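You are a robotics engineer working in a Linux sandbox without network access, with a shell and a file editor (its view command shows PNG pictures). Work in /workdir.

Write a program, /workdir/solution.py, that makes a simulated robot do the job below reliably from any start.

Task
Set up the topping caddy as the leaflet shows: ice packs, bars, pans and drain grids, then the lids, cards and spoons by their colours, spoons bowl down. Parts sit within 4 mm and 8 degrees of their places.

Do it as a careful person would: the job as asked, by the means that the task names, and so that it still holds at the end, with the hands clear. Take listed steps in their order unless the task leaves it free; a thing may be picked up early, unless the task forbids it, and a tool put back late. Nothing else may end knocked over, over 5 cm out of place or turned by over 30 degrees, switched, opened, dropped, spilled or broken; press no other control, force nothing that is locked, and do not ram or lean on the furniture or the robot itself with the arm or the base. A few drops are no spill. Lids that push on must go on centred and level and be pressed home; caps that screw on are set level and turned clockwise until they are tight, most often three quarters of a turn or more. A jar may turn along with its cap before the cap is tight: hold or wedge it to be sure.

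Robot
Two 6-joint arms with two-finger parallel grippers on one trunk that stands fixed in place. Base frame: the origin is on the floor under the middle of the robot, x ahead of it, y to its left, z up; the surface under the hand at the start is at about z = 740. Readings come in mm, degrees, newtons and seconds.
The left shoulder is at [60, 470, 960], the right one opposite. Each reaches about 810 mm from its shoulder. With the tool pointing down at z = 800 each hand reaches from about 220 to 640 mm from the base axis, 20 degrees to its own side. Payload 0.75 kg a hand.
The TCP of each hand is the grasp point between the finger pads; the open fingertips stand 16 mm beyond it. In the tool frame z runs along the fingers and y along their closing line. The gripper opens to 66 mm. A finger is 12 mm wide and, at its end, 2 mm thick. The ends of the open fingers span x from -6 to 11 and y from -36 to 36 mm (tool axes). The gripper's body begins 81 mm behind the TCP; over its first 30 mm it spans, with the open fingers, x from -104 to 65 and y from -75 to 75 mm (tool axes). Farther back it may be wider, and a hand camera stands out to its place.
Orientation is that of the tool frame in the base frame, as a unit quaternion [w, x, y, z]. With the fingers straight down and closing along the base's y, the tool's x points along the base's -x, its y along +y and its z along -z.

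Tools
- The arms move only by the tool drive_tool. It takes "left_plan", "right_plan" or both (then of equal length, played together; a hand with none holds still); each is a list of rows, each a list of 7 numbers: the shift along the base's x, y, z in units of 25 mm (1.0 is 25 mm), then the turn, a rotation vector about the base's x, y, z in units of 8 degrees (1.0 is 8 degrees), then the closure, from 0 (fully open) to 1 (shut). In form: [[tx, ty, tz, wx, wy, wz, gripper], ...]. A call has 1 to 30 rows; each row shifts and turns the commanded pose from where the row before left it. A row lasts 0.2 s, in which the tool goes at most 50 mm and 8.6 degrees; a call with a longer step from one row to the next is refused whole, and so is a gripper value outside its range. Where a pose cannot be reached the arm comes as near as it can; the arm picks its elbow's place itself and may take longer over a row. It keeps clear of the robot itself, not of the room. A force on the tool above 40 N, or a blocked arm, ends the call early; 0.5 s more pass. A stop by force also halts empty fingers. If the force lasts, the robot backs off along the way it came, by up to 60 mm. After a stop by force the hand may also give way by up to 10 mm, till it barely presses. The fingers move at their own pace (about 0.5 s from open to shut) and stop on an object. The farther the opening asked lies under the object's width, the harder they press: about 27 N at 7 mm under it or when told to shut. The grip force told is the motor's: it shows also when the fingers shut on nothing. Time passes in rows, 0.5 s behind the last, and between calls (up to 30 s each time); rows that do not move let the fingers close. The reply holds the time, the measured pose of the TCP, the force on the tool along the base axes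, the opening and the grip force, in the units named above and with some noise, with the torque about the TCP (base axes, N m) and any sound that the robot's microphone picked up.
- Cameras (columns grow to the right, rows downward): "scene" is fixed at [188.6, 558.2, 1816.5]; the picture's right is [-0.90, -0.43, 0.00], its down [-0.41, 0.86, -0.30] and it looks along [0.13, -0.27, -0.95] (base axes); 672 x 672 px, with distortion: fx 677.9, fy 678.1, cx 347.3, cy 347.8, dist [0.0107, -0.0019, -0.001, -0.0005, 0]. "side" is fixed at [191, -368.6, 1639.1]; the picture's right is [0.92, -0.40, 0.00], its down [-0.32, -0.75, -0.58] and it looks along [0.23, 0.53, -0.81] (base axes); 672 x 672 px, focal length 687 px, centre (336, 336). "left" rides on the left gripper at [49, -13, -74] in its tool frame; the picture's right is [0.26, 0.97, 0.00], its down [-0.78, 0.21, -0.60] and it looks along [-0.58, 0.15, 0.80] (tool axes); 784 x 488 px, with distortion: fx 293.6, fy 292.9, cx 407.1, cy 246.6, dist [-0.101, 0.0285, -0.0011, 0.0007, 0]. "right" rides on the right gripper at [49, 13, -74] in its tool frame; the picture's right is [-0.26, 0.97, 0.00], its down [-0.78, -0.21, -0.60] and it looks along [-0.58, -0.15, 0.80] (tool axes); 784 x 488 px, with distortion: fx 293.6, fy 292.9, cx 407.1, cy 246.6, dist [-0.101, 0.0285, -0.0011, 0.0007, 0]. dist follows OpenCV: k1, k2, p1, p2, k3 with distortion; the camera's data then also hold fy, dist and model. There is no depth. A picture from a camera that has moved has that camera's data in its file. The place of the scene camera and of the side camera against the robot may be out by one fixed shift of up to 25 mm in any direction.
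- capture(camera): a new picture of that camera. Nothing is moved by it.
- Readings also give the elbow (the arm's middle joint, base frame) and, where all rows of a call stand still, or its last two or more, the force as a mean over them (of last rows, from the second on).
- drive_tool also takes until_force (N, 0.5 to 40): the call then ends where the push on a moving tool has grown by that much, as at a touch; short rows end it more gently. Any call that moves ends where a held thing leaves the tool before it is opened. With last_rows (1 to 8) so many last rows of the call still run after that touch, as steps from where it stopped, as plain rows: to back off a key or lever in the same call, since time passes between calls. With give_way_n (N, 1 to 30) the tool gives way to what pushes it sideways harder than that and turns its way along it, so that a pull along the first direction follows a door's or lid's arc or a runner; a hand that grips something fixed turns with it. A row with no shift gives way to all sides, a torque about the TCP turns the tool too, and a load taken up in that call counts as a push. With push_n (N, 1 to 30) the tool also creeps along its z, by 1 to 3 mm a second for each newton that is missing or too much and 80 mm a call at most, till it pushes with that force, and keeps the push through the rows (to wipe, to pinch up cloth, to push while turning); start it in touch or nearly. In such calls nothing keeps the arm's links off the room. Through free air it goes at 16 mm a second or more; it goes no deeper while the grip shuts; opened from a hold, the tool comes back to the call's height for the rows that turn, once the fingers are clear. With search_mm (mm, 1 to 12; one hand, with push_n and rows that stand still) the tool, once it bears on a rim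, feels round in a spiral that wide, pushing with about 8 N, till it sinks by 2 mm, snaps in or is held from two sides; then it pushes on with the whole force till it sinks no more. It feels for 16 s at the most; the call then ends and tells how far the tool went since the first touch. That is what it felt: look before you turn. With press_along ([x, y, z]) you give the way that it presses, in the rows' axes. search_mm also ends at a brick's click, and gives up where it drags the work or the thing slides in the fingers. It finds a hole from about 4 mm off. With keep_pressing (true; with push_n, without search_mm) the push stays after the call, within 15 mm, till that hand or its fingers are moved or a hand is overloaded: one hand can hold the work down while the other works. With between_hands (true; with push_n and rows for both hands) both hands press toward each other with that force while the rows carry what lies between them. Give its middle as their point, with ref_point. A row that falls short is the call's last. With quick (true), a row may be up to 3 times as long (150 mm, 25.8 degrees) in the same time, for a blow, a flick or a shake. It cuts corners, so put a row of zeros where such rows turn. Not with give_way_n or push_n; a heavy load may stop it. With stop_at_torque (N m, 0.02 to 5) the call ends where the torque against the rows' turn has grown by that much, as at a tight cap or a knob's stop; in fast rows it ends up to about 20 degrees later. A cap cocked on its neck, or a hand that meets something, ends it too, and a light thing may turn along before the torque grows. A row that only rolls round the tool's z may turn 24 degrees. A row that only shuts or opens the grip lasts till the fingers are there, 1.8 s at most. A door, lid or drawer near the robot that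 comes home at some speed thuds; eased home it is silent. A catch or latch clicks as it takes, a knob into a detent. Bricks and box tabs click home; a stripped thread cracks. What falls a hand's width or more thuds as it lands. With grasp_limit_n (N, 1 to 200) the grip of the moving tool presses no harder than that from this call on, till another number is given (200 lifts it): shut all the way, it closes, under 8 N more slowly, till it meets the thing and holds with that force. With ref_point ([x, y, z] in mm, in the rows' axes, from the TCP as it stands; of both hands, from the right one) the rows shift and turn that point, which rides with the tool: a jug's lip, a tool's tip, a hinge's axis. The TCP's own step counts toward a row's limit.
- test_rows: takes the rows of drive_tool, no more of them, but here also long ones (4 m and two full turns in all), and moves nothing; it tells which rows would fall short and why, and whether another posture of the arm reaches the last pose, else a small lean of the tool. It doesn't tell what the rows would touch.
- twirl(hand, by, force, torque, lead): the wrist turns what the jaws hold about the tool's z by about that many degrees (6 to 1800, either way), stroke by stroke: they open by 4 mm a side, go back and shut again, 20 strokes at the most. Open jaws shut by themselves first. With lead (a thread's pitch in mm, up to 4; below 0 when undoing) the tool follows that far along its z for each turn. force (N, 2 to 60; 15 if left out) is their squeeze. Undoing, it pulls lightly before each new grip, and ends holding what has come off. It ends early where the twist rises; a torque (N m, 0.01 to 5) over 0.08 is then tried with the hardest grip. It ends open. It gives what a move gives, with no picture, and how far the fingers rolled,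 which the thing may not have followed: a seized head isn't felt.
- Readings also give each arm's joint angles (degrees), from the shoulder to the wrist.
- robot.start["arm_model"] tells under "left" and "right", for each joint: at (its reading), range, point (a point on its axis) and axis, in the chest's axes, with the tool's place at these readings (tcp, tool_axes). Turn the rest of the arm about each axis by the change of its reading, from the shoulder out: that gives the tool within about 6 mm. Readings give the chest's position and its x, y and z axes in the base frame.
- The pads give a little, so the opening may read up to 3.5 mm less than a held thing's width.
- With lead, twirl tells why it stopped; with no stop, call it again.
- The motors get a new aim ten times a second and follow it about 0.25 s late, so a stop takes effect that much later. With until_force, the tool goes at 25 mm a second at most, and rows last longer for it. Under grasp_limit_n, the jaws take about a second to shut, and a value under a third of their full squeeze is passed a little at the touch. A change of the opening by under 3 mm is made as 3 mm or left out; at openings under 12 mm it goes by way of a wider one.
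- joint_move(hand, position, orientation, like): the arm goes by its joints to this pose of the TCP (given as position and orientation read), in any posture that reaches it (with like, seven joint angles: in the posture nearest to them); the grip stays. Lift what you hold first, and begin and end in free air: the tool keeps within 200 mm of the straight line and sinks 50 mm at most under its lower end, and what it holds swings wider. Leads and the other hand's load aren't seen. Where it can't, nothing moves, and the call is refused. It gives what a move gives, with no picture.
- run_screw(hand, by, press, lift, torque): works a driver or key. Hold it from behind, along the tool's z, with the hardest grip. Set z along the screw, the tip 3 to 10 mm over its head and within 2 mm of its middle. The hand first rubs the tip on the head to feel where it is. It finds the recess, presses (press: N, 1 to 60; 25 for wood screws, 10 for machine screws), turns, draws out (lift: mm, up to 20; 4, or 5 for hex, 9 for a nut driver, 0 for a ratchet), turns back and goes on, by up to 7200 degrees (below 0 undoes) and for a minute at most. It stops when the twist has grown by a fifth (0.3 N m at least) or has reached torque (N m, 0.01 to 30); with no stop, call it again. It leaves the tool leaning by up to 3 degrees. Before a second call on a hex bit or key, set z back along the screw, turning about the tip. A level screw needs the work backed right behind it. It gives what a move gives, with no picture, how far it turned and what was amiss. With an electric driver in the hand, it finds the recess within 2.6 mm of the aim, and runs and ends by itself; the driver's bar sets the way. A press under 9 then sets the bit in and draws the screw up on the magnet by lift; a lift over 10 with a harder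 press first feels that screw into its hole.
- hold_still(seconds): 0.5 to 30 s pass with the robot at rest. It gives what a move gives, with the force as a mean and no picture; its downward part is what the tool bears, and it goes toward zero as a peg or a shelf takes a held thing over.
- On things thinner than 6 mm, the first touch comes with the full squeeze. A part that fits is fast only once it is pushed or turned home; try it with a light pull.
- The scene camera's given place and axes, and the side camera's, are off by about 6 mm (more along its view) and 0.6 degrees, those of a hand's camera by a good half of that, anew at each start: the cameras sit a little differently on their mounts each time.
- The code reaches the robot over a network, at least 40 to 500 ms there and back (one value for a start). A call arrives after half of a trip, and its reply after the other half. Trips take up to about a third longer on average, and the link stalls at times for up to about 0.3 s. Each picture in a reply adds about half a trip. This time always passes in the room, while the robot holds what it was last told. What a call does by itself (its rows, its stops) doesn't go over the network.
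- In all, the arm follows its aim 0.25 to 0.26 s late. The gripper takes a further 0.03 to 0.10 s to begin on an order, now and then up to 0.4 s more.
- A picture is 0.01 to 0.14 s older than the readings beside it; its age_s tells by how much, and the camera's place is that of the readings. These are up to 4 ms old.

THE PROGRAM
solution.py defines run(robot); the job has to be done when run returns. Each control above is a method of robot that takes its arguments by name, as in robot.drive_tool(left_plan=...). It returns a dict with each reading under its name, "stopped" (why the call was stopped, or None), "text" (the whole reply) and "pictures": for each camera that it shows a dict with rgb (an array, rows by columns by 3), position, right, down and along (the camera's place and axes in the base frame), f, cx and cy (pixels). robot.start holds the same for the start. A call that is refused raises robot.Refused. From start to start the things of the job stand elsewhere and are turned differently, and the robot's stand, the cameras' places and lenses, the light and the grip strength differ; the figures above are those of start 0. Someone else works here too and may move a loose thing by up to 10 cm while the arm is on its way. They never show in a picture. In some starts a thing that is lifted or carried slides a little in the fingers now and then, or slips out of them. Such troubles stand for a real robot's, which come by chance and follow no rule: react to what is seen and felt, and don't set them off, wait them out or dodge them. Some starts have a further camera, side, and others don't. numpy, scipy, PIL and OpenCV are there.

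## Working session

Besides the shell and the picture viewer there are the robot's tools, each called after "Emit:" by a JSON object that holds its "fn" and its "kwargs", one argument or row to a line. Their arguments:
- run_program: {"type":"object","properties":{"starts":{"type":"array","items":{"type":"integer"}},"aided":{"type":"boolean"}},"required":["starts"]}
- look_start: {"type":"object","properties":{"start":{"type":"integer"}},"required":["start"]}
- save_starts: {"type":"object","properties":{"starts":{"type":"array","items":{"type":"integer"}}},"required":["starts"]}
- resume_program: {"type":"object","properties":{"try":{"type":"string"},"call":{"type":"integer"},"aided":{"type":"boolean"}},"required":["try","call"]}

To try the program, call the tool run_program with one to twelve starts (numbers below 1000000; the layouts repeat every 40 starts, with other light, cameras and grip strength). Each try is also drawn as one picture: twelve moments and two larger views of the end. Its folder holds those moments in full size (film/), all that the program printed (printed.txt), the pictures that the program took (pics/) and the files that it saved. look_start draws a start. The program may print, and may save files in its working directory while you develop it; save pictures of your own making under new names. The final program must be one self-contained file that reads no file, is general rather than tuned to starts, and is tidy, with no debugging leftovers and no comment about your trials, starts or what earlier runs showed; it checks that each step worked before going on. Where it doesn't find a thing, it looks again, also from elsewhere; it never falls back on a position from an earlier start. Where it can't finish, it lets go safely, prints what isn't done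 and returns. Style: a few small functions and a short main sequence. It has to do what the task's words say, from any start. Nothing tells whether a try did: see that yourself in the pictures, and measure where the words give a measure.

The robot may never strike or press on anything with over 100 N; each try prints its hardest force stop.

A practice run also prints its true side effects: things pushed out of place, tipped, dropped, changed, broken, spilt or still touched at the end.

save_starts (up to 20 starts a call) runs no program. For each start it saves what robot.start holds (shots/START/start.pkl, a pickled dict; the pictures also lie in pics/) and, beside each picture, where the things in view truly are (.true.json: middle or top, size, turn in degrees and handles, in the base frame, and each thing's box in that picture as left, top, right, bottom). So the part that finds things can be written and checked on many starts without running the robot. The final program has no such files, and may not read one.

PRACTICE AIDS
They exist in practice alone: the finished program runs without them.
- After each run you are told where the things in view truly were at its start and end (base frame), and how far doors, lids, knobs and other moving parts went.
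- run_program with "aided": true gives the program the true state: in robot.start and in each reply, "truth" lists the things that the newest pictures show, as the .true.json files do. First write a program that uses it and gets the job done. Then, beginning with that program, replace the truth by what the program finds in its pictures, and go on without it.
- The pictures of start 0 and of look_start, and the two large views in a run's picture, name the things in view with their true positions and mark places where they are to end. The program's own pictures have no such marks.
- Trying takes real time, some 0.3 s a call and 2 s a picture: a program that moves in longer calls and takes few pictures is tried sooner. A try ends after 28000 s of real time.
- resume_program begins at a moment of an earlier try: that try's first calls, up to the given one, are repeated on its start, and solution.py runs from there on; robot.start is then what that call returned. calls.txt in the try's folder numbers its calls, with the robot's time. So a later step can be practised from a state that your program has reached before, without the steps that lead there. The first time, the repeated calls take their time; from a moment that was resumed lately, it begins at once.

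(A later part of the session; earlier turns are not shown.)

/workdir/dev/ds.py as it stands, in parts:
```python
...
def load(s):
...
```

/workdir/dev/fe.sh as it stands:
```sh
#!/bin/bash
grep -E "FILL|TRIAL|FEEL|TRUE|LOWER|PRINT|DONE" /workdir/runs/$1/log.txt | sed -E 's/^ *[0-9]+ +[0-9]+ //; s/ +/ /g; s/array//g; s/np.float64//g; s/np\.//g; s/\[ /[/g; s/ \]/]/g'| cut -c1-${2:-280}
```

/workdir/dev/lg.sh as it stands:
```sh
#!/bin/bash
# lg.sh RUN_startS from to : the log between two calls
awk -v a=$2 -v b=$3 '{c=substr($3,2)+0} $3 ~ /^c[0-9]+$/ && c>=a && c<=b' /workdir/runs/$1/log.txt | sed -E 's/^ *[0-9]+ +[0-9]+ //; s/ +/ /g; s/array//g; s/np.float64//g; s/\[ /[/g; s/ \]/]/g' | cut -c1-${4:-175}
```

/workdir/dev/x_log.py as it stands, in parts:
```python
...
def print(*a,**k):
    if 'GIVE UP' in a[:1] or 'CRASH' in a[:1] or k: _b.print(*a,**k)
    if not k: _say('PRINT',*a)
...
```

View /workdir/v/a.png

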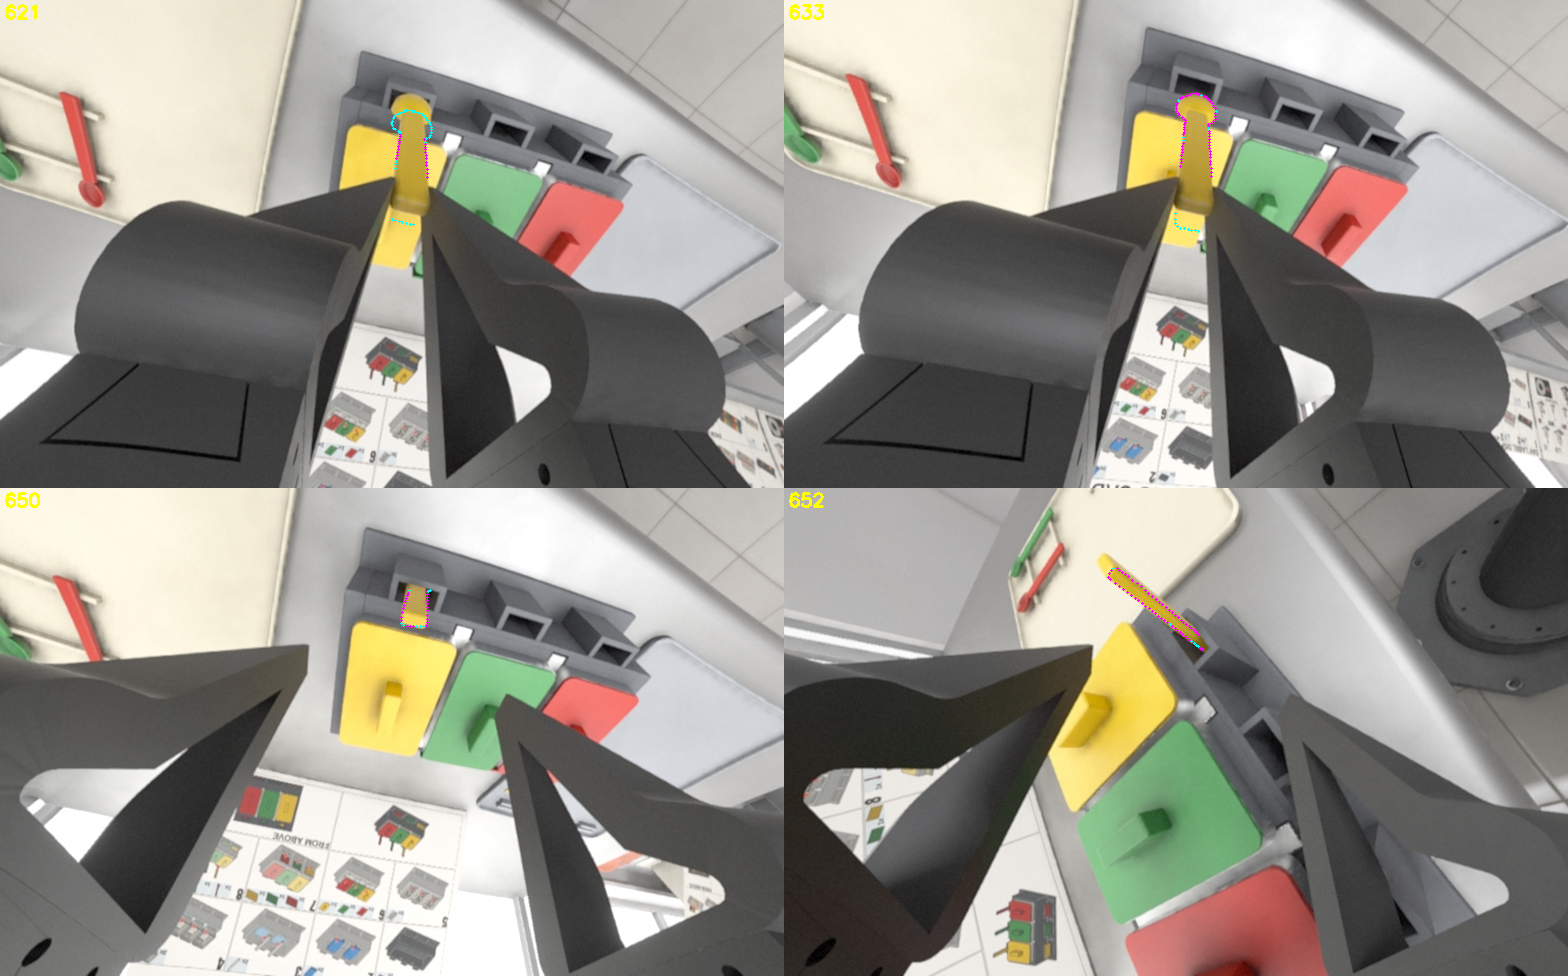

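```bash
cd /workdir; cat src/b_shapes.py; grep -h -E "(SEEN|DONE).*spoon" runs/02[0-4]*/log.txt | sed -E 's/^ *[0-9]+ +[0-9]+ //; s/ +/ /g; s/array//g; s/np.float64//g' | cut -c1-140 | head -30
```

```text
# ---------------------------------------------------------------- shapes

def box(x, y, z):
    """A box from three spans; a single number spans that far to both sides of zero."""
    return np.array([(-s, s) if np.isscalar(s) else sorted(s) for s in (x, y, z)], float).T


def corners(block):
    return np.array(list(itertools.product(*block.T)))


def line(start, end, step=3.0):
    """Samples of a straight edge: rows of point and direction."""
    start, end = np.array(start, float), np.array(end, float)
    count = max(1, round(np.linalg.norm(end - start) / step))
    points = start + (np.arange(count)[:, None] + 0.5) / count * (end - start)
    return np.hstack([points, np.tile(unit(end - start), (count, 1))])


def rounded(x, y, z, radius, facets=5):
    """The corner points of a level rectangle with round corners."""
    points = []
    for quarter, (sx, sy) in enumerate([(1, 1), (-1, 1), (-1, -1), (1, -1)]):
        for angle in np.radians(90 * quarter + np.linspace(0, 90, facets)):
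            points.append((sx * (x - radius) + radius * np.cos(angle),
                           sy * (y - radius) + radius * np.sin(angle), z))
    return np.array(points)


def ring(x, y, z, radius=0.0, step=3.0):
    points = rounded(x, y, z, radius, 4 if radius else 1)
    return np.vstack([line(a, b, step) for a, b in zip(points, np.roll(points, -1, 0))])


def walls(outer, inner, z, at=(0, 0)):
    """The four boxes between two rectangles, each given by its half sizes."""
    sides = [box((s * inner[0], s * outer[0]), outer[1], z) for s in (-1, 1)]
    sides += [box(outer[0], (s * inner[1], s * outer[1]), z) for s in (-1, 1)]
    return [side + (*at, 0) for side in sides]


def creases(blocks, step):
    """Samples of the edges that the union of some boxes really has."""
    blocks, samples = np.array(blocks), []
    for block in blocks:
        for a, b in itertools.combinations(corners(block), 2):
            if np.count_nonzero(a - b) != 1 or np.linalg.norm(a - b) < 5:
                continue
            edge = line(a, b, step)
            u, v = 0.2 * np.eye(3)[a == b]
            around = edge[:, None, None, :3] + np.array([u + v, u - v, v - u, -u - v])[:, None]
            filled = ((around > blocks[:, 0]) & (around < blocks[:, 1])).all(3).any(2).sum(1)
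            samples.append(edge[filled % 2 == 1])
    return np.vstack(samples)


@dataclass(eq=False)
class Shape:
    """A kind of thing as it lies flat: z up, y along it, the origin under its middle."""
    name: str
    blocks: list                # boxes that fill it roughly
    edges: np.ndarray = None    # grey things are known by their edges,
    hulls: list = None          # coloured things by the outline of their convex pieces
    marks: np.ndarray = None    # the level edges, or the points in and around it, to search for
    turns: tuple = (0, 180)     # the turns about z that leave it the same

    def __post_init__(self):
        self.blocks = np.array(self.blocks)
        self.bounds = np.array([self.blocks[:, 0].min(0), self.blocks[:, 1].max(0)])


def in_and_around(inside, around):
    return np.vstack([np.c_[inside, np.full(len(inside), 1 / len(inside))],
                      np.c_[around, np.full(len(around), -1 / len(around))]])


LANES = {"yellow": -76.0, "green": 0.0, "red": 76.0}    # along the caddy, as on the leaflet


def caddy_shape():
    blocks = [box(122, (-108, 94), (0, 12)), *walls((122, 67.7), (108.2, 53.6), (0, 58))]
    for side in (-1, 1):
        blocks += [box((side * 108.2, side * 122), 67.7, (58, 70)),
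                   box(122, (side * 63.6, side * 67.7), (58, 70))]
        blocks += [box(x, (side * 53.6, side * 67.7), (58, 70))
                   for x in ((-122, -44.8), (-31.2, 31.2), (44.8, 122))]
        blocks += [box(1.9, 43.5, (12, 15)) + (side * x, 0, 0) for x in (20.8, 79.6)]
    for x in LANES.values():
        blocks += walls((17.5, 10.5), (13.5, 6.5), (10, 70), (x, 74.1))
        blocks += walls((29, 7.5), (26.2, 2.5), (10, 26), (x, -96.1))
    edges = creases(blocks, 7)
    return Shape("caddy", blocks, edges, marks=edges[edges[:, 2] > 69.9], turns=(0,))


def tray_shape():
    blocks = [box(140, 165, (0, 4)), *walls((140, 165), (134, 159), (0, 12))]
    return Shape("tray", blocks, ring(140, 165, 10, 15, 8), marks=ring(140, 165, 10, 15, 16))


def rails_shape():
    """The strips in a tray that the spoons and bars lie on."""
    blocks = [box((20, 130), (y - 2.5, y + 2.5), (4, 10)) for y in (37.5, 107.5)]
    blocks += [box((62, 128), (y - 2.5, y + 2.5), (4, 10)) for y in (-45.5, -125.5)]
    return Shape("rails", blocks, creases(blocks, 4))


def smooth_box(block, radius, corner):
    """The corner points of a box with rounded edges."""
    (x, y, z), middle = (block[1] - block[0]) / 2, block.mean(0)
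    levels = [(radius * (1 - np.cos(a)), z - radius * (1 - np.sin(a))) for a in np.radians([0, 30, 60, 90])]
    return middle + np.vstack([rounded(x - inset, y - inset, side * height, corner - inset)
                               for inset, height in levels for side in (-1, 1)])


def ice_shape():
    blocks = [box(25, 47.5, (0, 20))]
    marks = in_and_around(ring(21, 43, 14, 0, 12)[:, :3], ring(33, 55, 14, 0, 14)[:, :3])
    return Shape("ice pack", blocks, hulls=[smooth_box(blocks[0], 4, 5.5)], marks=marks)


def bar_shape():
    blocks = [box(6, 62.5, (0, 12))]
    ends = creases(blocks, 0.8)
    edges = [ends[abs(ends[:, 4]) < 0.5], *(line((x, -60, z), (x, 60, z), 4) for x in (-6, 6) for z in (0, 12))]
    marks = [line((x, -60, 12), (x, 60, 12), 6) for x in (-6, 6)] + [line((-5, y, 12), (5, y, 12), 1) for y in (-62.5, 62.5)]
    return Shape("bar", blocks, np.vstack(edges), marks=np.vstack(marks))


def pan_shape():
    blocks = [box(29.5, 51, (0, 3)), *walls((29.5, 51), (27, 48.5), (0, 39)),
              *walls((35, 57.5), (27, 48.5), (36, 39)), *walls((35, 57.5), (32.3, 54.8), (36, 50))]
    edges = [ring(35, 57.5, 50, 9), ring(32.3, 54.8, 50, 6.5), ring(27, 48.5, 39, 7),
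             ring(35, 57.5, 36, 9)]
    return Shape("pan", blocks, np.vstack(edges), marks=np.vstack(edges[:3])[::3])


def grid_shape():
    blocks = [box(24.5, 46, (0, 9)), box(12, 2.5, (9, 29))]
    slots = np.vstack([line((-20, y + side, 9), (20, y + side, 9), 5)
                       for y in 8.6 * np.arange(-4.5, 5) for side in (-1.25, 1.25)])
    plate, tab = ring(24.5, 46, 9), creases(blocks[1:], 3)
    return Shape("drain grid", blocks, np.vstack([plate, slots, tab[tab[:, 2] > 10]]),
                 marks=np.vstack([plate[::2], slots[::3]]))


def lid_shape():
    blocks = [box(31, 53.5, (0, 8)), box(35, 57.5, (8, 11)), box(6, 20, (11, 29))]
    hulls = [np.vstack([rounded(35, 57.5, z, 7.5) for z in (8, 11)]),
             np.vstack([rounded(31, 53.5, z, 6) for z in (0, 8)]), corners(blocks[2])]
    marks = in_and_around(ring(30, 52, 10, 0, 14)[:, :3], ring(41, 63, 10, 0, 16)[:, :3])
    return Shape("lid", blocks, hulls=hulls, marks=marks)


def card_shape():
    blocks = [box(25, 1.5, (0, 40))]
    inside = [(x, 0, z) for x in np.linspace(-22, 22, 7) for z in (19, 37)]
    around = [(x, 0, z) for x in (-31, 31) for z in (19, 37)] + [(x, 0, 52) for x in (-16, 0, 16)]
    around += [(x, 0, -14) for x in (-16, 0, 16)]
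    return Shape("card", blocks, hulls=[corners(blocks[0])], marks=in_and_around(inside, around))


def spoon_shape():
    """The bowl lies at -y with its hollow up."""
    blocks = [box(6, (-30, 62.5), (2.5, 7.5)), box(12, (-62.5, -28), (0.5, 8.5))]
    bowl = [(11.9 * size * np.cos(a), 17.4 * size * np.sin(a) - 45.1, z)
            for a in np.radians(np.arange(0, 360, 15)) for size, z in ((1, 8.3), (0.95, 4.5), (0.55, 0.5))]
    inside = [(0, y, 6) for y in range(-20, 60, 9)] + [(x, -46, 8) for x in (-8, -8, 8, 8)]
    around = [(x, y, 6) for x in (-12, 12) for y in range(-15, 60, 14)] + [(0, 69, 6), (0, -69, 6)]
    return Shape("spoon", blocks, hulls=[smooth_box(blocks[0], 1.5, 1.6), np.array(bowl)],
                 marks=in_and_around(inside, around), turns=(0,))


CADDY, TRAY, RAILS = caddy_shape(), tray_shape(), rails_shape()
ICE, BAR, PAN, GRID = ice_shape(), bar_shape(), pan_shape(), grid_shape()
LID, CARD, SPOON = lid_shape(), card_shape(), spoon_shape()
HOLDER = Shape("card holder", [box(20, (side * 2, side * 7.5), (0, 14)) for side in (-1, 1)])


@dataclass(eq=False)
class Thing:
    shape: Shape
    colour: str = None
    place: np.ndarray = None    # None while it is held or lost
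    near: np.ndarray = None     # the point where it was last known to be
    setbacks: int = 0           # how often a step with it has gone wrong

    def __str__(self):
        return f"{self.colour or ''} {self.shape.name}".strip()


# One finger in tool axes, with y counted from its pad.
TIP = 16.0
FINGER_EDGES = [((7.5, 0, 16), (-2.3, 0, 16)), ((-2.3, 0, 16), (-25.8, 6.4, -52)),
                ((7.25, 2.2, 16), (19.2, 26.6, -42)), ((7.5, 0, 16), (18.7, 6.2, -42)),
                ((1.85, 1.6, -4), (-18.2, 7.2, -56)), ((1.85, 1.6, -4), (9.8, 6.25, -45))]
FINGER_PIECES = [
    np.array([(7.5, 0, 16), (-2.3, 0, 16), (7.3, 2.2, 16), (-2.3, 2.2, 16), (18.7, 6.2, -42),
              (19.2, 26.6, -42), (-25.8, 6.4, -52), (-25.8, 30, -52)]),
    np.array([(14 + 13.2 * np.cos(a), y, 13.2 * np.sin(a) - 53)
              for a in np.radians(np.arange(0, 360, 30)) for y in (7, 29)]),
    np.array([(x, y, z) for x, z in ((-28, -52), (18, -52), (22, -81), (-28, -81)) for y in (6.5, 30)])]


def both_fingers(points, gap):
    return [(np.asarray(points) + (0, gap / 2, 0)) * (1, side, 1) for side in (-1, 1)]


def fingers_shape(gap):
    edges = [line(*ends, 2) for edge in FINGER_EDGES for ends in both_fingers(edge, gap)]
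    return Shape("fingers", [box(1, 1, (-100, -99))], np.vstack(edges))
c705 SEEN yellow spoon [ 2.8 0.3 -2.6 -8.1 1. 1. ] true (([ 0.4, 4.2, -0.5]), 'yaw', 3.0, 'tilt', 7)
c978 SEEN yellow spoon [ 0.1 -1.3 -3.1 -7. 12.7 2.7] true (([-1.1, 5.6, -0.5]), 'yaw', 0.0, 'tilt', 7)
c1016 SEEN yellow spoon [-5.2 -9.6 -4.1 -5.3 -9. 10.7] true (([-7.2, 5.7, -1.5]), 'yaw', 0.0, 'tilt', 11)
c1051 SEEN yellow spoon [ -1.7 -0.9 -5.4 -5.6 -18.7 0.7] true (([-1.1, 5.6, -1.5]), 'yaw', 0.0, 'tilt', 7)
c1091 SEEN yellow spoon [-7.6 -2.4 -4.5 -6.3 -1. 11.4] true (([-7.2, 5.7, -2.5]), 'yaw', 1.0, 'tilt', 13)
c1122 SEEN yellow spoon [ -2.2 -5.3 -5.1 -5.9 -18.6 -0.7] true (([-0.1, 5.4, -0.5]), 'yaw', 0.0, 'tilt', 7)
c1160 SEEN yellow spoon [-8.2 -2.3 -4.8 -6.5 -1.6 9.2] true (([-7.2, 5.7, -1.5]), 'yaw', 1.0, 'tilt', 12)
c1189 SEEN yellow spoon [-6.4 -2. -4.5 -6.7 -2. 9.3] true (([-7.2, 5.7, -1.5]), 'yaw', 1.0, 'tilt', 11)
c1309 SEEN green spoon [ 2.9 -0.4 -3. -7.6 -1.8 2.3] true (([ 1. , 5. , -0.5]), 'yaw', 0.0, 'tilt', 6)
c1343 DONE green spoon [ 0. -0. -0. 0. 0. 0.] true (([-1. , 5.4, -0.5]), 'yaw', 0.0, 'tilt', 7)
c1418 SEEN red spoon [ 0.9 0. -2.9 -7.9 1. 2.7] true (([-77. , 5.4, -1.5]), 'yaw', 0.0, 'tilt', 7)
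```

```bash
cd /workdir; ls runs/024_start19/film | tail -5; python - <<'EOF'
import json,glob
f=glob.glob('shots/0/**/*scene*.true.json',recursive=True); print(f)
d=json.load(open(f[0])); 
d=d if isinstance(d,list) else d.get('things',d)
for t in d:
    if 'spoon' in t['name'] or 'caddy' in t['name'] or 'cheese' in t['name']: print(t)
import cv2
im=cv2.imread('runs/024_start19/film.png'); print(im.shape)
cv2.imwrite('v/a.png',im[-700:])
EOF
```

```text
07_1769s.png
08_2184s.png
09_2980s.png
10_3482s.png
11_3878s.png
['shots/0/pics/000_scene.true.json']
{'name': 'topping caddy', 'centre': [416.0, 248.0, 775.0], 'size': [244.0, 202.0, 70.0], 'yaw': -22.0, 'tilt': 0, 'foot_top_z': [740.0, 810.0], 'box': [237, 231, 394, 413]}
{'name': 'cheese card', 'centre': [584.0, 479.0, 764.0], 'size': [50.0, 3.0, 40.0], 'yaw': -90.0, 'tilt': 0, 'foot_top_z': [744.0, 784.0], 'box': [125, 386, 146, 416]}
{'name': 'yellow topping spoon', 'centre': [530.0, -134.0, 753.0], 'size': [24.0, 9.0, 125.0], 'yaw': 90.0, 'tilt': 90, 'foot_top_z': [749.0, 758.0], 'box': [305, 99, 368, 131]}
{'name': 'green topping spoon', 'centre': [530.0, -172.0, 753.0], 'size': [24.0, 9.0, 125.0], 'yaw': 90.0, 'tilt': 90, 'foot_top_z': [749.0, 758.0], 'box': [314, 84, 377, 114]}
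(1000, 1280, 3)
```

View /workdir/v/a.png

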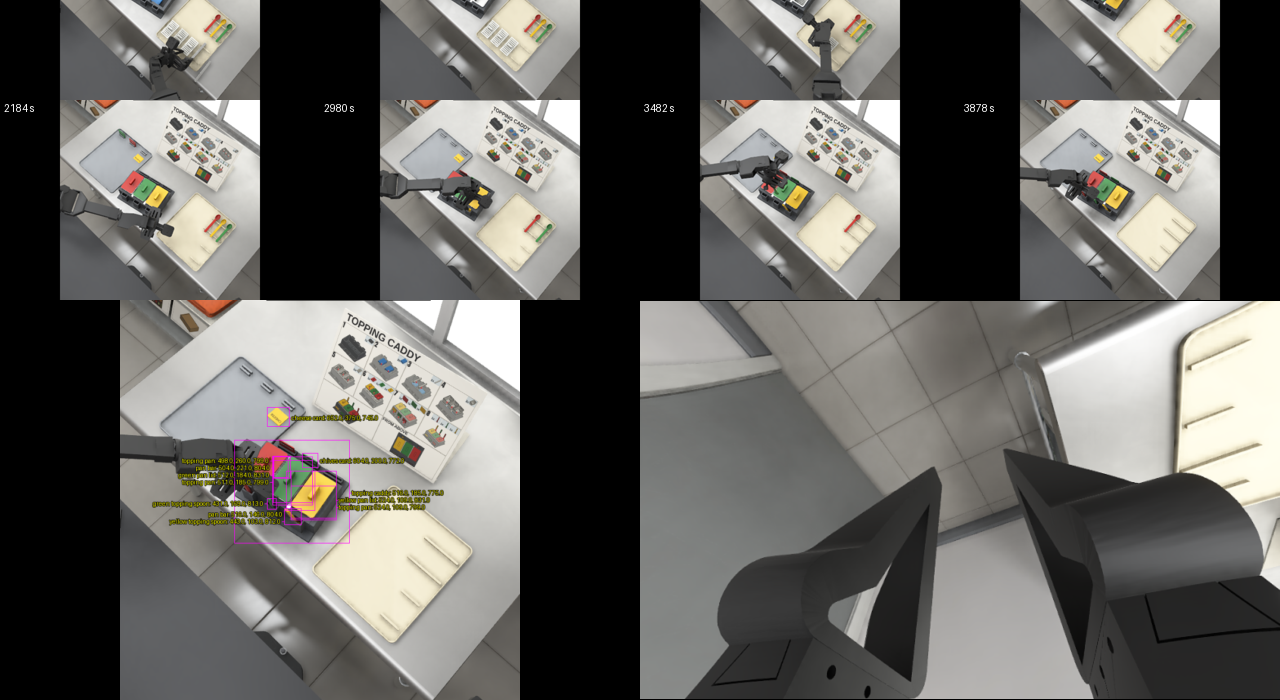

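```bash
cd /workdir; ls runs; grep -h -E "spoon" runs/02[0-3]*/log.txt | grep -E "true" | sed -E 's/^ *[0-9]+ +[0-9]+ //; s/ +/ /g; s/array//g; s/np.float64//g' | cut -c1-150 | head -24; python - <<'EOF'
import pickle,glob,numpy as np
for f in sorted(glob.glob('runs/02[0-4]*/fits.pkl')):
    F,TR=pickle.load(open(f,'rb')); last=None
    for c in sorted(TR):
        tr=TR[c] or []; cad=[t for t in tr if 'caddy' in t['name']]
        for t in tr:
            if 'spoon' in t['name'] and cad and 810<t['centre'][2]<816:
                a=np.radians(cad[0]['yaw']); d=np.array(t['centre'][:2])-cad[0]['centre'][:2]; e=(np.cos(a)*d[0]+np.sin(a)*d[1],-np.sin(a)*d[0]+np.cos(a)*d[1])
                k=(t['name'][:5],t['tilt'],tuple(np.round(e).astype(int).tolist()),t['foot_top_z'],t['yaw']-cad[0]['yaw'])
                if k!=last and '024' not in f: print(f[5:17],c,k)
                last=k
EOF
```

```text
003_start0
004_start0
005_start0
006_start0
007_start0
007_start3
008_start0
008_start13
008_start19
008_start21
008_start3
008_start31
008_start4
008_start7
009_start0
010_start0
010_start11
010_start23
011_start0
012_start0
013_start0
014_start0
014_start1
014_start2
014_start3
014_start5
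014_start6
015_start0
016_start0
017_start40
017_start41
017_start42
017_start43
017_start44
017_start45
017_start46
017_start47
017_start48
017_start49
017_start50
017_start51
018_start53
018_start54
018_start57
018_start58
018_start61
018_start65
018_start69
018_start75
019_start1
020_start2
020_start6
021_start0
021_start1
021_start11
021_start2
021_start5
021_start6
022_start0
022_start1
022_start11
022_start5
022_start6
023_start0
023_start11
023_start12
023_start2
023_start5
023_start6
024_start1
024_start14
024_start19
024_start2
024_start20
024_start27
024_start28
024_start31
024_start4
024_start7
024_start8
024_start9
c643 -> ('LOWER', 'yellow spoon', np.False_, (5.4), 'true', (([ 0.5, 1.6, -0.5]), 'yaw', 2.0, 'tilt', 1))
c654 -> ('LOWER', 'yellow spoon', np.False_, (57.5), 'true', (([-5.1, -0.6, 55.5]), 'yaw', -1.0, 'tilt', 13))
c665 -> ('LOWER', 'yellow spoon', np.False_, (56.1), 'true', (([-13.2, -1.7, 52.5]), 'yaw', -1.0, 'tilt', 25))
c680 -> ('LOWER', 'yellow spoon', np.True_, (2.0), 'true', (([-0.4, 1.3, -0.5]), 'yaw', 1.0, 'tilt', 1))
c692 -> ('LOWER', 'yellow spoon', np.True_, (1.0), 'true', (([ 1.6, -1.1, -0.5]), 'yaw', -2.0, 'tilt', 4))
c701 -> ('LOWER', 'yellow spoon', np.False_, (58.9), 'true', (([-2.3, -4.9, 56.5]), 'yaw', -4.0, 'tilt', 11))
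c711 -> ('LOWER', 'yellow spoon', np.True_, (-1.4), 'true', (([ 7. , -1.1, -0.5]), 'yaw', -6.0, 'tilt', 8))
c992 -> ('LOWER', 'yellow spoon', np.False_, (9.7), 'true', (([-5.5, 1.5, -0.5]), 'yaw', 0.0, 'tilt', 5))
c431 -> ('LOWER', 'yellow spoon', np.True_, (0.2), 'true', (([ 1.7, 2.4, -0.5]), 'yaw', -1.0, 'tilt', 1))
c445 -> ('LOWER', 'yellow spoon', np.False_, (3.4), 'true', (([-0.3, 2.1, -0.5]), 'yaw', -1.0, 'tilt', 1))
c454 -> ('LOWER', 'yellow spoon', np.True_, (1.8), 'true', (([ 1.8, 1.4, -0.5]), 'yaw', -5.0, 'tilt', 4))
c467 -> ('LOWER', 'yellow spoon', np.False_, (4.6), 'true', (([ 0.7, 2.2, -0.5]), 'yaw', -4.0, 'tilt', 2))
c478 -> ('LOWER', 'yellow spoon', np.False_, (4.0), 'true', (([ 1.1, -0.7, 0.5]), 'yaw', -4.0, 'tilt', 5))
c495 -> ('LOWER', 'yellow spoon', np.False_, (9.8), 'true', (([-0. , 0.1, -0.5]), 'yaw', -4.0, 'tilt', 1))
c505 -> ('LOWER', 'yellow spoon', np.False_, (5.1), 'true', (([-22.9, 5. , -1.5]), 'yaw', 1.0, 'tilt', 11))
c515 -> ('LOWER', 'yellow spoon', np.False_, (4.7), 'true', (([-22.8, 4. , -1.5]), 'yaw', 2.0, 'tilt', 14))
c525 -> ('LOWER', 'yellow spoon', np.False_, (60.9), 'true', (([-17.4, 1.7, 55.5]), 'yaw', 0.0, 'tilt', 15))
c536 -> ('LOWER', 'yellow spoon', np.False_, (5.5), 'true', (([-22.8, 4. , -1.5]), 'yaw', 2.0, 'tilt', 11))
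c546 -> ('LOWER', 'yellow spoon', np.False_, (55.8), 'true', (([-6. , -0.7, 49.5]), 'yaw', 0.0, 'tilt', 32))
c556 -> ('LOWER', 'yellow spoon', np.False_, (61.3), 'true', (([-13.8, -2.8, 53.5]), 'yaw', 2.0, 'tilt', 22))
c566 -> ('LOWER', 'yellow spoon', np.False_, (77.2), 'true', (([-11.1, -7.5, 46.5]), 'yaw', -1.0, 'tilt', 38))
c576 -> ('LOWER', 'yellow spoon', np.False_, (77.6), 'true', (([20. , 0.9, 51.5]), 'yaw', 3.0, 'tilt', 26))
c506 -> ('LOWER', 'yellow spoon', np.False_, (4.3), 'true', (([-0.2, -0.1, -0.5]), 'yaw', 1.0, 'tilt', 3))
c517 -> ('LOWER', 'yellow spoon', np.False_, (5.1), 'true', (([ 0.8, -0.2, -0.5]), 'yaw', 2.0, 'tilt', 3))
022_start0/f 641 ('yello', 0, (-77, 83), [752.0, 877.0], 1.0)
022_start0/f 643 ('yello', 1, (-75, 83), [751.0, 877.0], 2.0)
022_start0/f 678 ('yello', 2, (-76, 81), [751.0, 877.0], 0.0)
022_start0/f 680 ('yello', 1, (-76, 82), [752.0, 877.0], 1.0)
022_start0/f 692 ('yello', 4, (-74, 80), [751.0, 878.0], -2.0)
022_start0/f 711 ('yello', 8, (-69, 80), [750.0, 878.0], -6.0)
022_start0/f 715 ('yello', 8, (-68, 80), [750.0, 878.0], -6.0)
022_start0/f 743 ('yello', 6, (-71, 80), [751.0, 878.0], -7.0)
022_start0/f 745 ('yello', 11, (-68, 79), [750.0, 877.0], -2.0)
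022_start0/f 793 ('yello', 12, (-68, 82), [750.0, 877.0], -2.0)
022_start1/f 992 ('yello', 5, (-81, 83), [751.0, 877.0], 0.0)
022_start11/ 431 ('yello', 1, (-74, 83), [752.0, 877.0], -1.0)
022_start11/ 445 ('yello', 1, (-76, 83), [751.0, 877.0], -1.0)
022_start11/ 454 ('yello', 4, (-74, 82), [751.0, 877.0], -5.0)
022_start11/ 467 ('yello', 2, (-75, 83), [751.0, 877.0], -4.0)
022_start11/ 478 ('yello', 5, (-75, 80), [751.0, 878.0], -4.0)
022_start11/ 493 ('yello', 1, (-75, 82), [751.0, 877.0], -4.0)
022_start11/ 495 ('yello', 1, (-76, 81), [752.0, 877.0], -4.0)
022_start11/ 505 ('yello', 11, (-99, 86), [749.0, 877.0], 1.0)
022_start11/ 515 ('yello', 14, (-99, 85), [749.0, 876.0], 2.0)
022_start11/ 536 ('yello', 11, (-99, 85), [749.0, 877.0], 2.0)
022_start5/f 504 ('yello', 1, (-75, 82), [752.0, 877.0], 1.0)
022_start5/f 506 ('yello', 3, (-76, 81), [751.0, 877.0], 1.0)
022_start5/f 517 ('yello', 3, (-75, 81), [751.0, 877.0], 2.0)
022_start5/f 527 ('yello', 4, (-74, 82), [751.0, 877.0], 3.0)
022_start5/f 536 ('yello', 5, (-75, 85), [750.0, 877.0], 4.0)
022_start5/f 546 ('yello', 4, (-74, 82), [751.0, 877.0], 3.0)
022_start5/f 555 ('yello', 3, (-76, 83), [751.0, 877.0], 5.0)
022_start5/f 565 ('yello', 4, (-74, 85), [751.0, 877.0], 4.0)
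022_start5/f 579 ('yello', 4, (-76, 82), [751.0, 877.0], 6.0)
022_start5/f 589 ('yello', 7, (-80, 86), [750.0, 876.0], 2.0)
022_start6/f 604 ('yello', 5, (-77, 84), [751.0, 877.0], 1.0)
022_start6/f 613 ('yello', 1, (-78, 79), [752.0, 877.0], 0.0)
023_start0/f 498 ('yello', 0, (-76, 84), [752.0, 877.0], 0.0)
023_start0/f 529 ('yello', 24, (-98, 82), [753.0, 877.0], 0.0)
023_start11/ 482 ('yello', 1, (-76, 81), [752.0, 877.0], 0.0)
023_start11/ 518 ('yello', 1, (-75, 79), [752.0, 877.0], 0.0)
023_start12/ 713 ('yello', 0, (-76, 84), [752.0, 877.0], 0.0)
023_start12/ 745 ('yello', 4, (-77, 85), [751.0, 877.0], -3.0)
023_start5/f 510 ('yello', 1, (-75, 83), [751.0, 877.0], 1.0)
023_start6/f 621 ('yello', 0, (-76, 81), [753.0, 878.0], 0.0)
023_start6/f 634 ('yello', 0, (-77, 80), [752.0, 877.0], 0.0)
023_start6/f 647 ('yello', 0, (-77, 82), [752.0, 877.0], 0.0)
023_start6/f 660 ('yello', 0, (-76, 81), [752.0, 877.0], 0.0)
023_start6/f 673 ('yello', 0, (-76, 80), [752.0, 877.0], 0.0)
023_start6/f 686 ('yello', 1, (-77, 79), [753.0, 878.0], 0.0)
023_start6/f 699 ('yello', 1, (-76, 80), [752.0, 877.0], -1.0)
023_start6/f 703 ('yello', 7, (-76, 85), [751.0, 876.0], 3.0)Traceback (most recent call last):
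  File "<stdin>", line 3, in <module>
EOFError: Ran out of input
```

```bash
cd /workdir; ls -t v | head -40 | tr '\n' ' '; ls runs/003_start0/pics runs/004_start0/pics | head -40 | tr '\n' ' '; ls *.png *.md *.txt 2>/dev/null; df -h /workdir | tail -1
```

```text
a.png b.png runs/003_start0/pics: 000_left.json 000_left.png 000_right.json 000_right.png 000_scene.json 000_scene.png 000_side.json 000_side.png 004_left.json 004_left.png 006_left.json 006_left.png  runs/004_start0/pics: 000_left.json 000_left.png 000_right.json 000_right.png 000_scene.json 000_scene.png 000_side.json 000_side.png 004_left.json 004_left.png 006_left.json 006_left.png 008_left.json 008_left.png 011_left.json 011_left.png 013_left.json 013_left.png 016_left.json 016_left.png 018_left.json 018_left.png 020_left.json 020_left.png 023_left.json NOTES.md
log.txt
/dev/vda        252G  6.5G   75G   9% /
```

```bash
cd /workdir; python - <<'EOF'
import cv2,glob,numpy as np
fs=sorted(glob.glob('runs/003_start0/pics/0*_left.png'))[1:]
print(fs)
im=np.hstack([cv2.imread(f) for f in fs[:2]]); cv2.imwrite('v/a.png',im)
EOF
```

```text
['runs/003_start0/pics/004_left.png', 'runs/003_start0/pics/006_left.png']
```

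View /workdir/v/a.png

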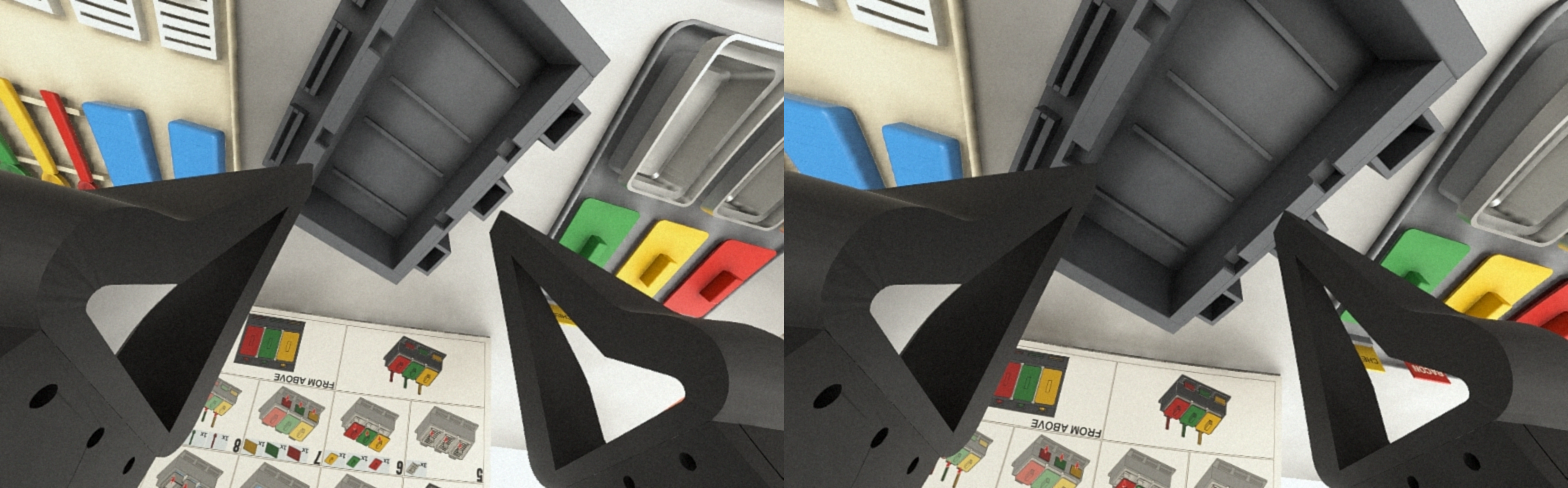

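```bash
cd /workdir; for d in runs/0{14,15,16,19,20,21,22,23,24}_*; do [ -f $d/log.txt ] && echo "$(basename $d) grips $(grep -c 'grip 0 ' $d/log.txt) slid $(grep -c 'has slid' $d/log.txt) slip: $(grep -E 'slipped out' $d/log.txt | sed -E 's/.* (c[0-9]+) +PRINT the (.*) slipped.*/\1 \2;/' | tr '\n' ' ') rows $(grep -o -E 'row [0-9]+ \([a-z]+ hand\): the held' $d/log.txt | cut -d' ' -f2 | tr '\n' ' ')"; done | awk '$3>0' | cut -c1-170; python - <<'EOF'
import pickle,glob,numpy as np
F,TR=pickle.load(open('runs/024_start9/fits.pkl','rb')); last={}
for c in sorted(TR):
    for i,t in enumerate(TR[c] or []):
        if ('cheese' in t['name'] or 'topping pan' in t['name'] and t['centre'][0]>600):
            k=(t['centre'],t['yaw'],t['tilt'])
            if last.get(t['name'])!=k: print(c,t['name'],k)
            last[t['name']]=k
EOF
```

```text
014_start0 grips 26 slid 1 slip: c322 pan;  rows 16 
014_start1 grips 20 slid 3 slip:  rows 
014_start2 grips 9 slid 0 slip:  rows 
014_start3 grips 29 slid 3 slip:  rows 
014_start5 grips 26 slid 9 slip:  rows 
014_start6 grips 20 slid 2 slip:  rows 
021_start0 grips 2 slid 0 slip:  rows 
021_start1 grips 1 slid 0 slip: c63 bar;  rows 16 
021_start11 grips 2 slid 0 slip:  rows 
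021_start2 grips 2 slid 0 slip:  rows 
021_start5 grips 2 slid 0 slip:  rows 
021_start6 grips 2 slid 0 slip:  rows 
022_start0 grips 14 slid 0 slip: c61 bar; c371 pan;  rows 7 10 
022_start1 grips 14 slid 0 slip: c63 bar;  rows 10 
022_start11 grips 9 slid 0 slip:  rows 
022_start5 grips 11 slid 1 slip:  rows 
022_start6 grips 11 slid 1 slip:  rows 
023_start0 grips 9 slid 0 slip:  rows 
023_start11 grips 9 slid 0 slip:  rows 
023_start12 grips 11 slid 0 slip: c248 pan;  rows 5 
023_start2 grips 8 slid 0 slip:  rows 
023_start5 grips 8 slid 0 slip:  rows 
023_start6 grips 8 slid 0 slip:  rows 
024_start19 grips 39 slid 2 slip:  rows 
024_start8 grips 24 slid 0 slip: c584 green lid;  rows 5 
024_start9 grips 9 slid 0 slip: c411 pan;  rows 7 
2 cheese card ([631.0, 324.0, 764.0], -91.0, 0)
1231 cheese card ([632.0, 367.0, 764.0], -91.0, 0)
1231 topping pan ([643.0, 301.0, 779.0], 79.0, 6)
```

```bash
cd /workdir/dev; ./lg.sh 024_start8 77 83 130 | grep -E "go_on|settle"; ./lg.sh 024_start19 132 138 130 | grep -E "go_on|settle";  ./lg.sh 024_start19 863 869 130 | grep -E "go_on|settle"; echo; for r in 024_start8 024_start19 024_start9 023_start0 023_start2 023_start5 023_start6 023_start11 023_start12; do grep -B1 -E "LOWER.*False" ../runs/$r/log.txt | grep -E "go_on|LOWER" | sed -E 's/.*go_on [0-9]+ miss \[([^]]*)\].*q \[ *[-0-9.]+ +([-0-9.]+) +([-0-9.]+).*F (.*)/\1 q3 \3 F \4/; s/.*LOWER., (.*), .true.*/   \1/; s/np.float64//; s/ +/ /g' | paste - - | grep -v spoon | grep "q3" ; done | cut -c1-110 | head -24
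```

```text
c79 L settle [468.1 39.4 854.9] d 36 miss [0.3 0.1 0.4] [0.2 -0.1 0.3] q [-47 56 39 1 82 29] gap 61.0 F [1 -1 1]
c80 L go_on 6 miss [-0.2 0. -0.6] [0.3 -0.2 0.3] q [-47.3 56.3 39.2 0.7 80.9 28.5] F [0 0 2]
c81 L go_on 4 miss [-0.2 0.5 0.] [0.2 -0.1 0.3] q [-47.4 56.4 39.6 0.6 80.3 28.5] F [1 -1 2]
c82 L go_on 12 miss [-2.1 1.4 -3.5] [0.8 0.5 0.1] q [-47.5 57.8 39.8 0.6 79.6 28.6] F [-5 5 0]
c134 L settle [438.1 18.5 796.] d 35 miss [-0.5 -0.6 1.] [0.1 0.5 0.1] q [-52 61 39 3 79 83] gap 61.0 F [0 0 1]
c135 L go_on 6 miss [0.8 0.6 0.7] [0.1 0.6 -0.] q [-51.2 62. 38.7 3. 78.2 83.9] F [-1 1 1]
c136 L go_on 5 miss [1. 0.1 4.] [0.1 0.4 0.2] q [-51.1 62. 38.9 3.2 77.8 83.8] F [-1 2 -2]
c137 L go_on 12 miss [-0.5 2.3 -3.7] [0.6 0.7 0.2] q [-51.1 63.5 39.7 3.2 76.1 83.7] F [-4 7 1]
c864 L settle [684.4 547.2 805.2] d 35 miss [1.9 0.5 0.6] [-0.1 0. -0.3] q [3 61 39 13 66 88] gap 14.2 F [-9 -1 1]
c865 L go_on 5 miss [-2.3 -0.8 -2.3] [0.1 0.8 0.1] q [2.7 61.3 40.2 13.1 66.1 88.] F [0 1 1]
c866 L go_on 4 miss [-2.2 0.2 -3.4] [0. 0.9 0.3] q [3. 62.2 39.1 13.1 66.4 88.] F [-8 0 1]
c867 L go_on 12 miss [1.1 1.4 1.9] [-0. 0.3 0.3] q [3.3 64.3 36.1 12.9 66.6 88.4] F [-7 -1 1]
c868 L go_on 0 miss [2.1 1.6 3.6] [-0. 0.1 0.2] q [3.3 64.4 35.8 12.8 66.7 88.6] F [4 0 -3]

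 1.7 -1. 6.1 q3 59.4 F [-1 1 -2]	 'blue ice pack', False, (60.9)
 1.1 -1.9 6.1 q3 35.4 F [ 5 -6 -1]	 'pan', False, (38.7)
 1.1 -0.2 5.7 q3 39. F [ 6 -5 -2]	 'pan', False, (20.9)
1.8 0.7 4.7 q3 35.9 F [ 5 -6 -2]	 'pan', False, (37.5)
 3.4 -1.3 9.5 q3 82.1 F [-2 2 13]	 'drain grid', False, (8.6)
-0.3 0.7 4.5 q3 30.1 F [-2 1 -3]	 'red lid', False, (9.3)
 1.6 -0.6 6.8 q3 30.6 F [-1 2 0]	 'red lid', False, (6.2)
1.9 0.8 7.1 q3 66.4 F [-4 3 13]	 'green card', False, (12.1)
1.3 1.4 5.4 q3 67.1 F [-3 4 10]	 'green card', False, (10.4)
 'blue ice pack', np.False_, (3.7)	1. 0.7 4.8 q3 59. F [0 0 5]
 'yellow card', False, (6.3)	 1.5 -0.6 5.5 q3 60.1 F [ 4 -5 1]
-0. -0.4 5.5 q3 70.6 F [-2 1 12]	 'bar', np.False_, (4.1)
2. 2. 8.1 q3 109.9 F [-7 4 23]	 'bar', False, (7.6)
 1.7 -0.2 8.1 q3 108.3 F [-5 2 20]	 'bar', False, (6.9)
0.9 1.6 7.4 q3 108.1 F [-6 4 22]	 'bar', False, (6.8)
2.7 1. 7.6 q3 108.5 F [-6 3 22]	 'bar', False, (6.5)
 5.5 0.3 10.6 q3 107.8 F [-6 2 23]	 'bar', False, (9.7)
1.8 2.4 7.9 q3 93.6 F [-5 4 15]	 'bar', False, (6.9)
 'yellow card', np.False_, (13.6)	 7.7 -1.4 8.1 q3 105.5 F [ 6 -2 22]
0.4 3. 6.4 q3 46.8 F [-4 5 11]	 'bar', False, (5.0)
-0.6 0.1 8.7 q3 42.6 F [-7 5 11]	 'bar', False, (7.2)
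-0.1 -0.4 8.3 q3 47.3 F [-8 5 13]	 'bar', False, (7.0)
 1.2 -1.1 8.8 q3 44.8 F [ 0 0 16]	 'bar', False, (8.0)
2.8 0.6 7.9 q3 31.8 F [-3 3 -1]	 'bar', False, (16.5)
```

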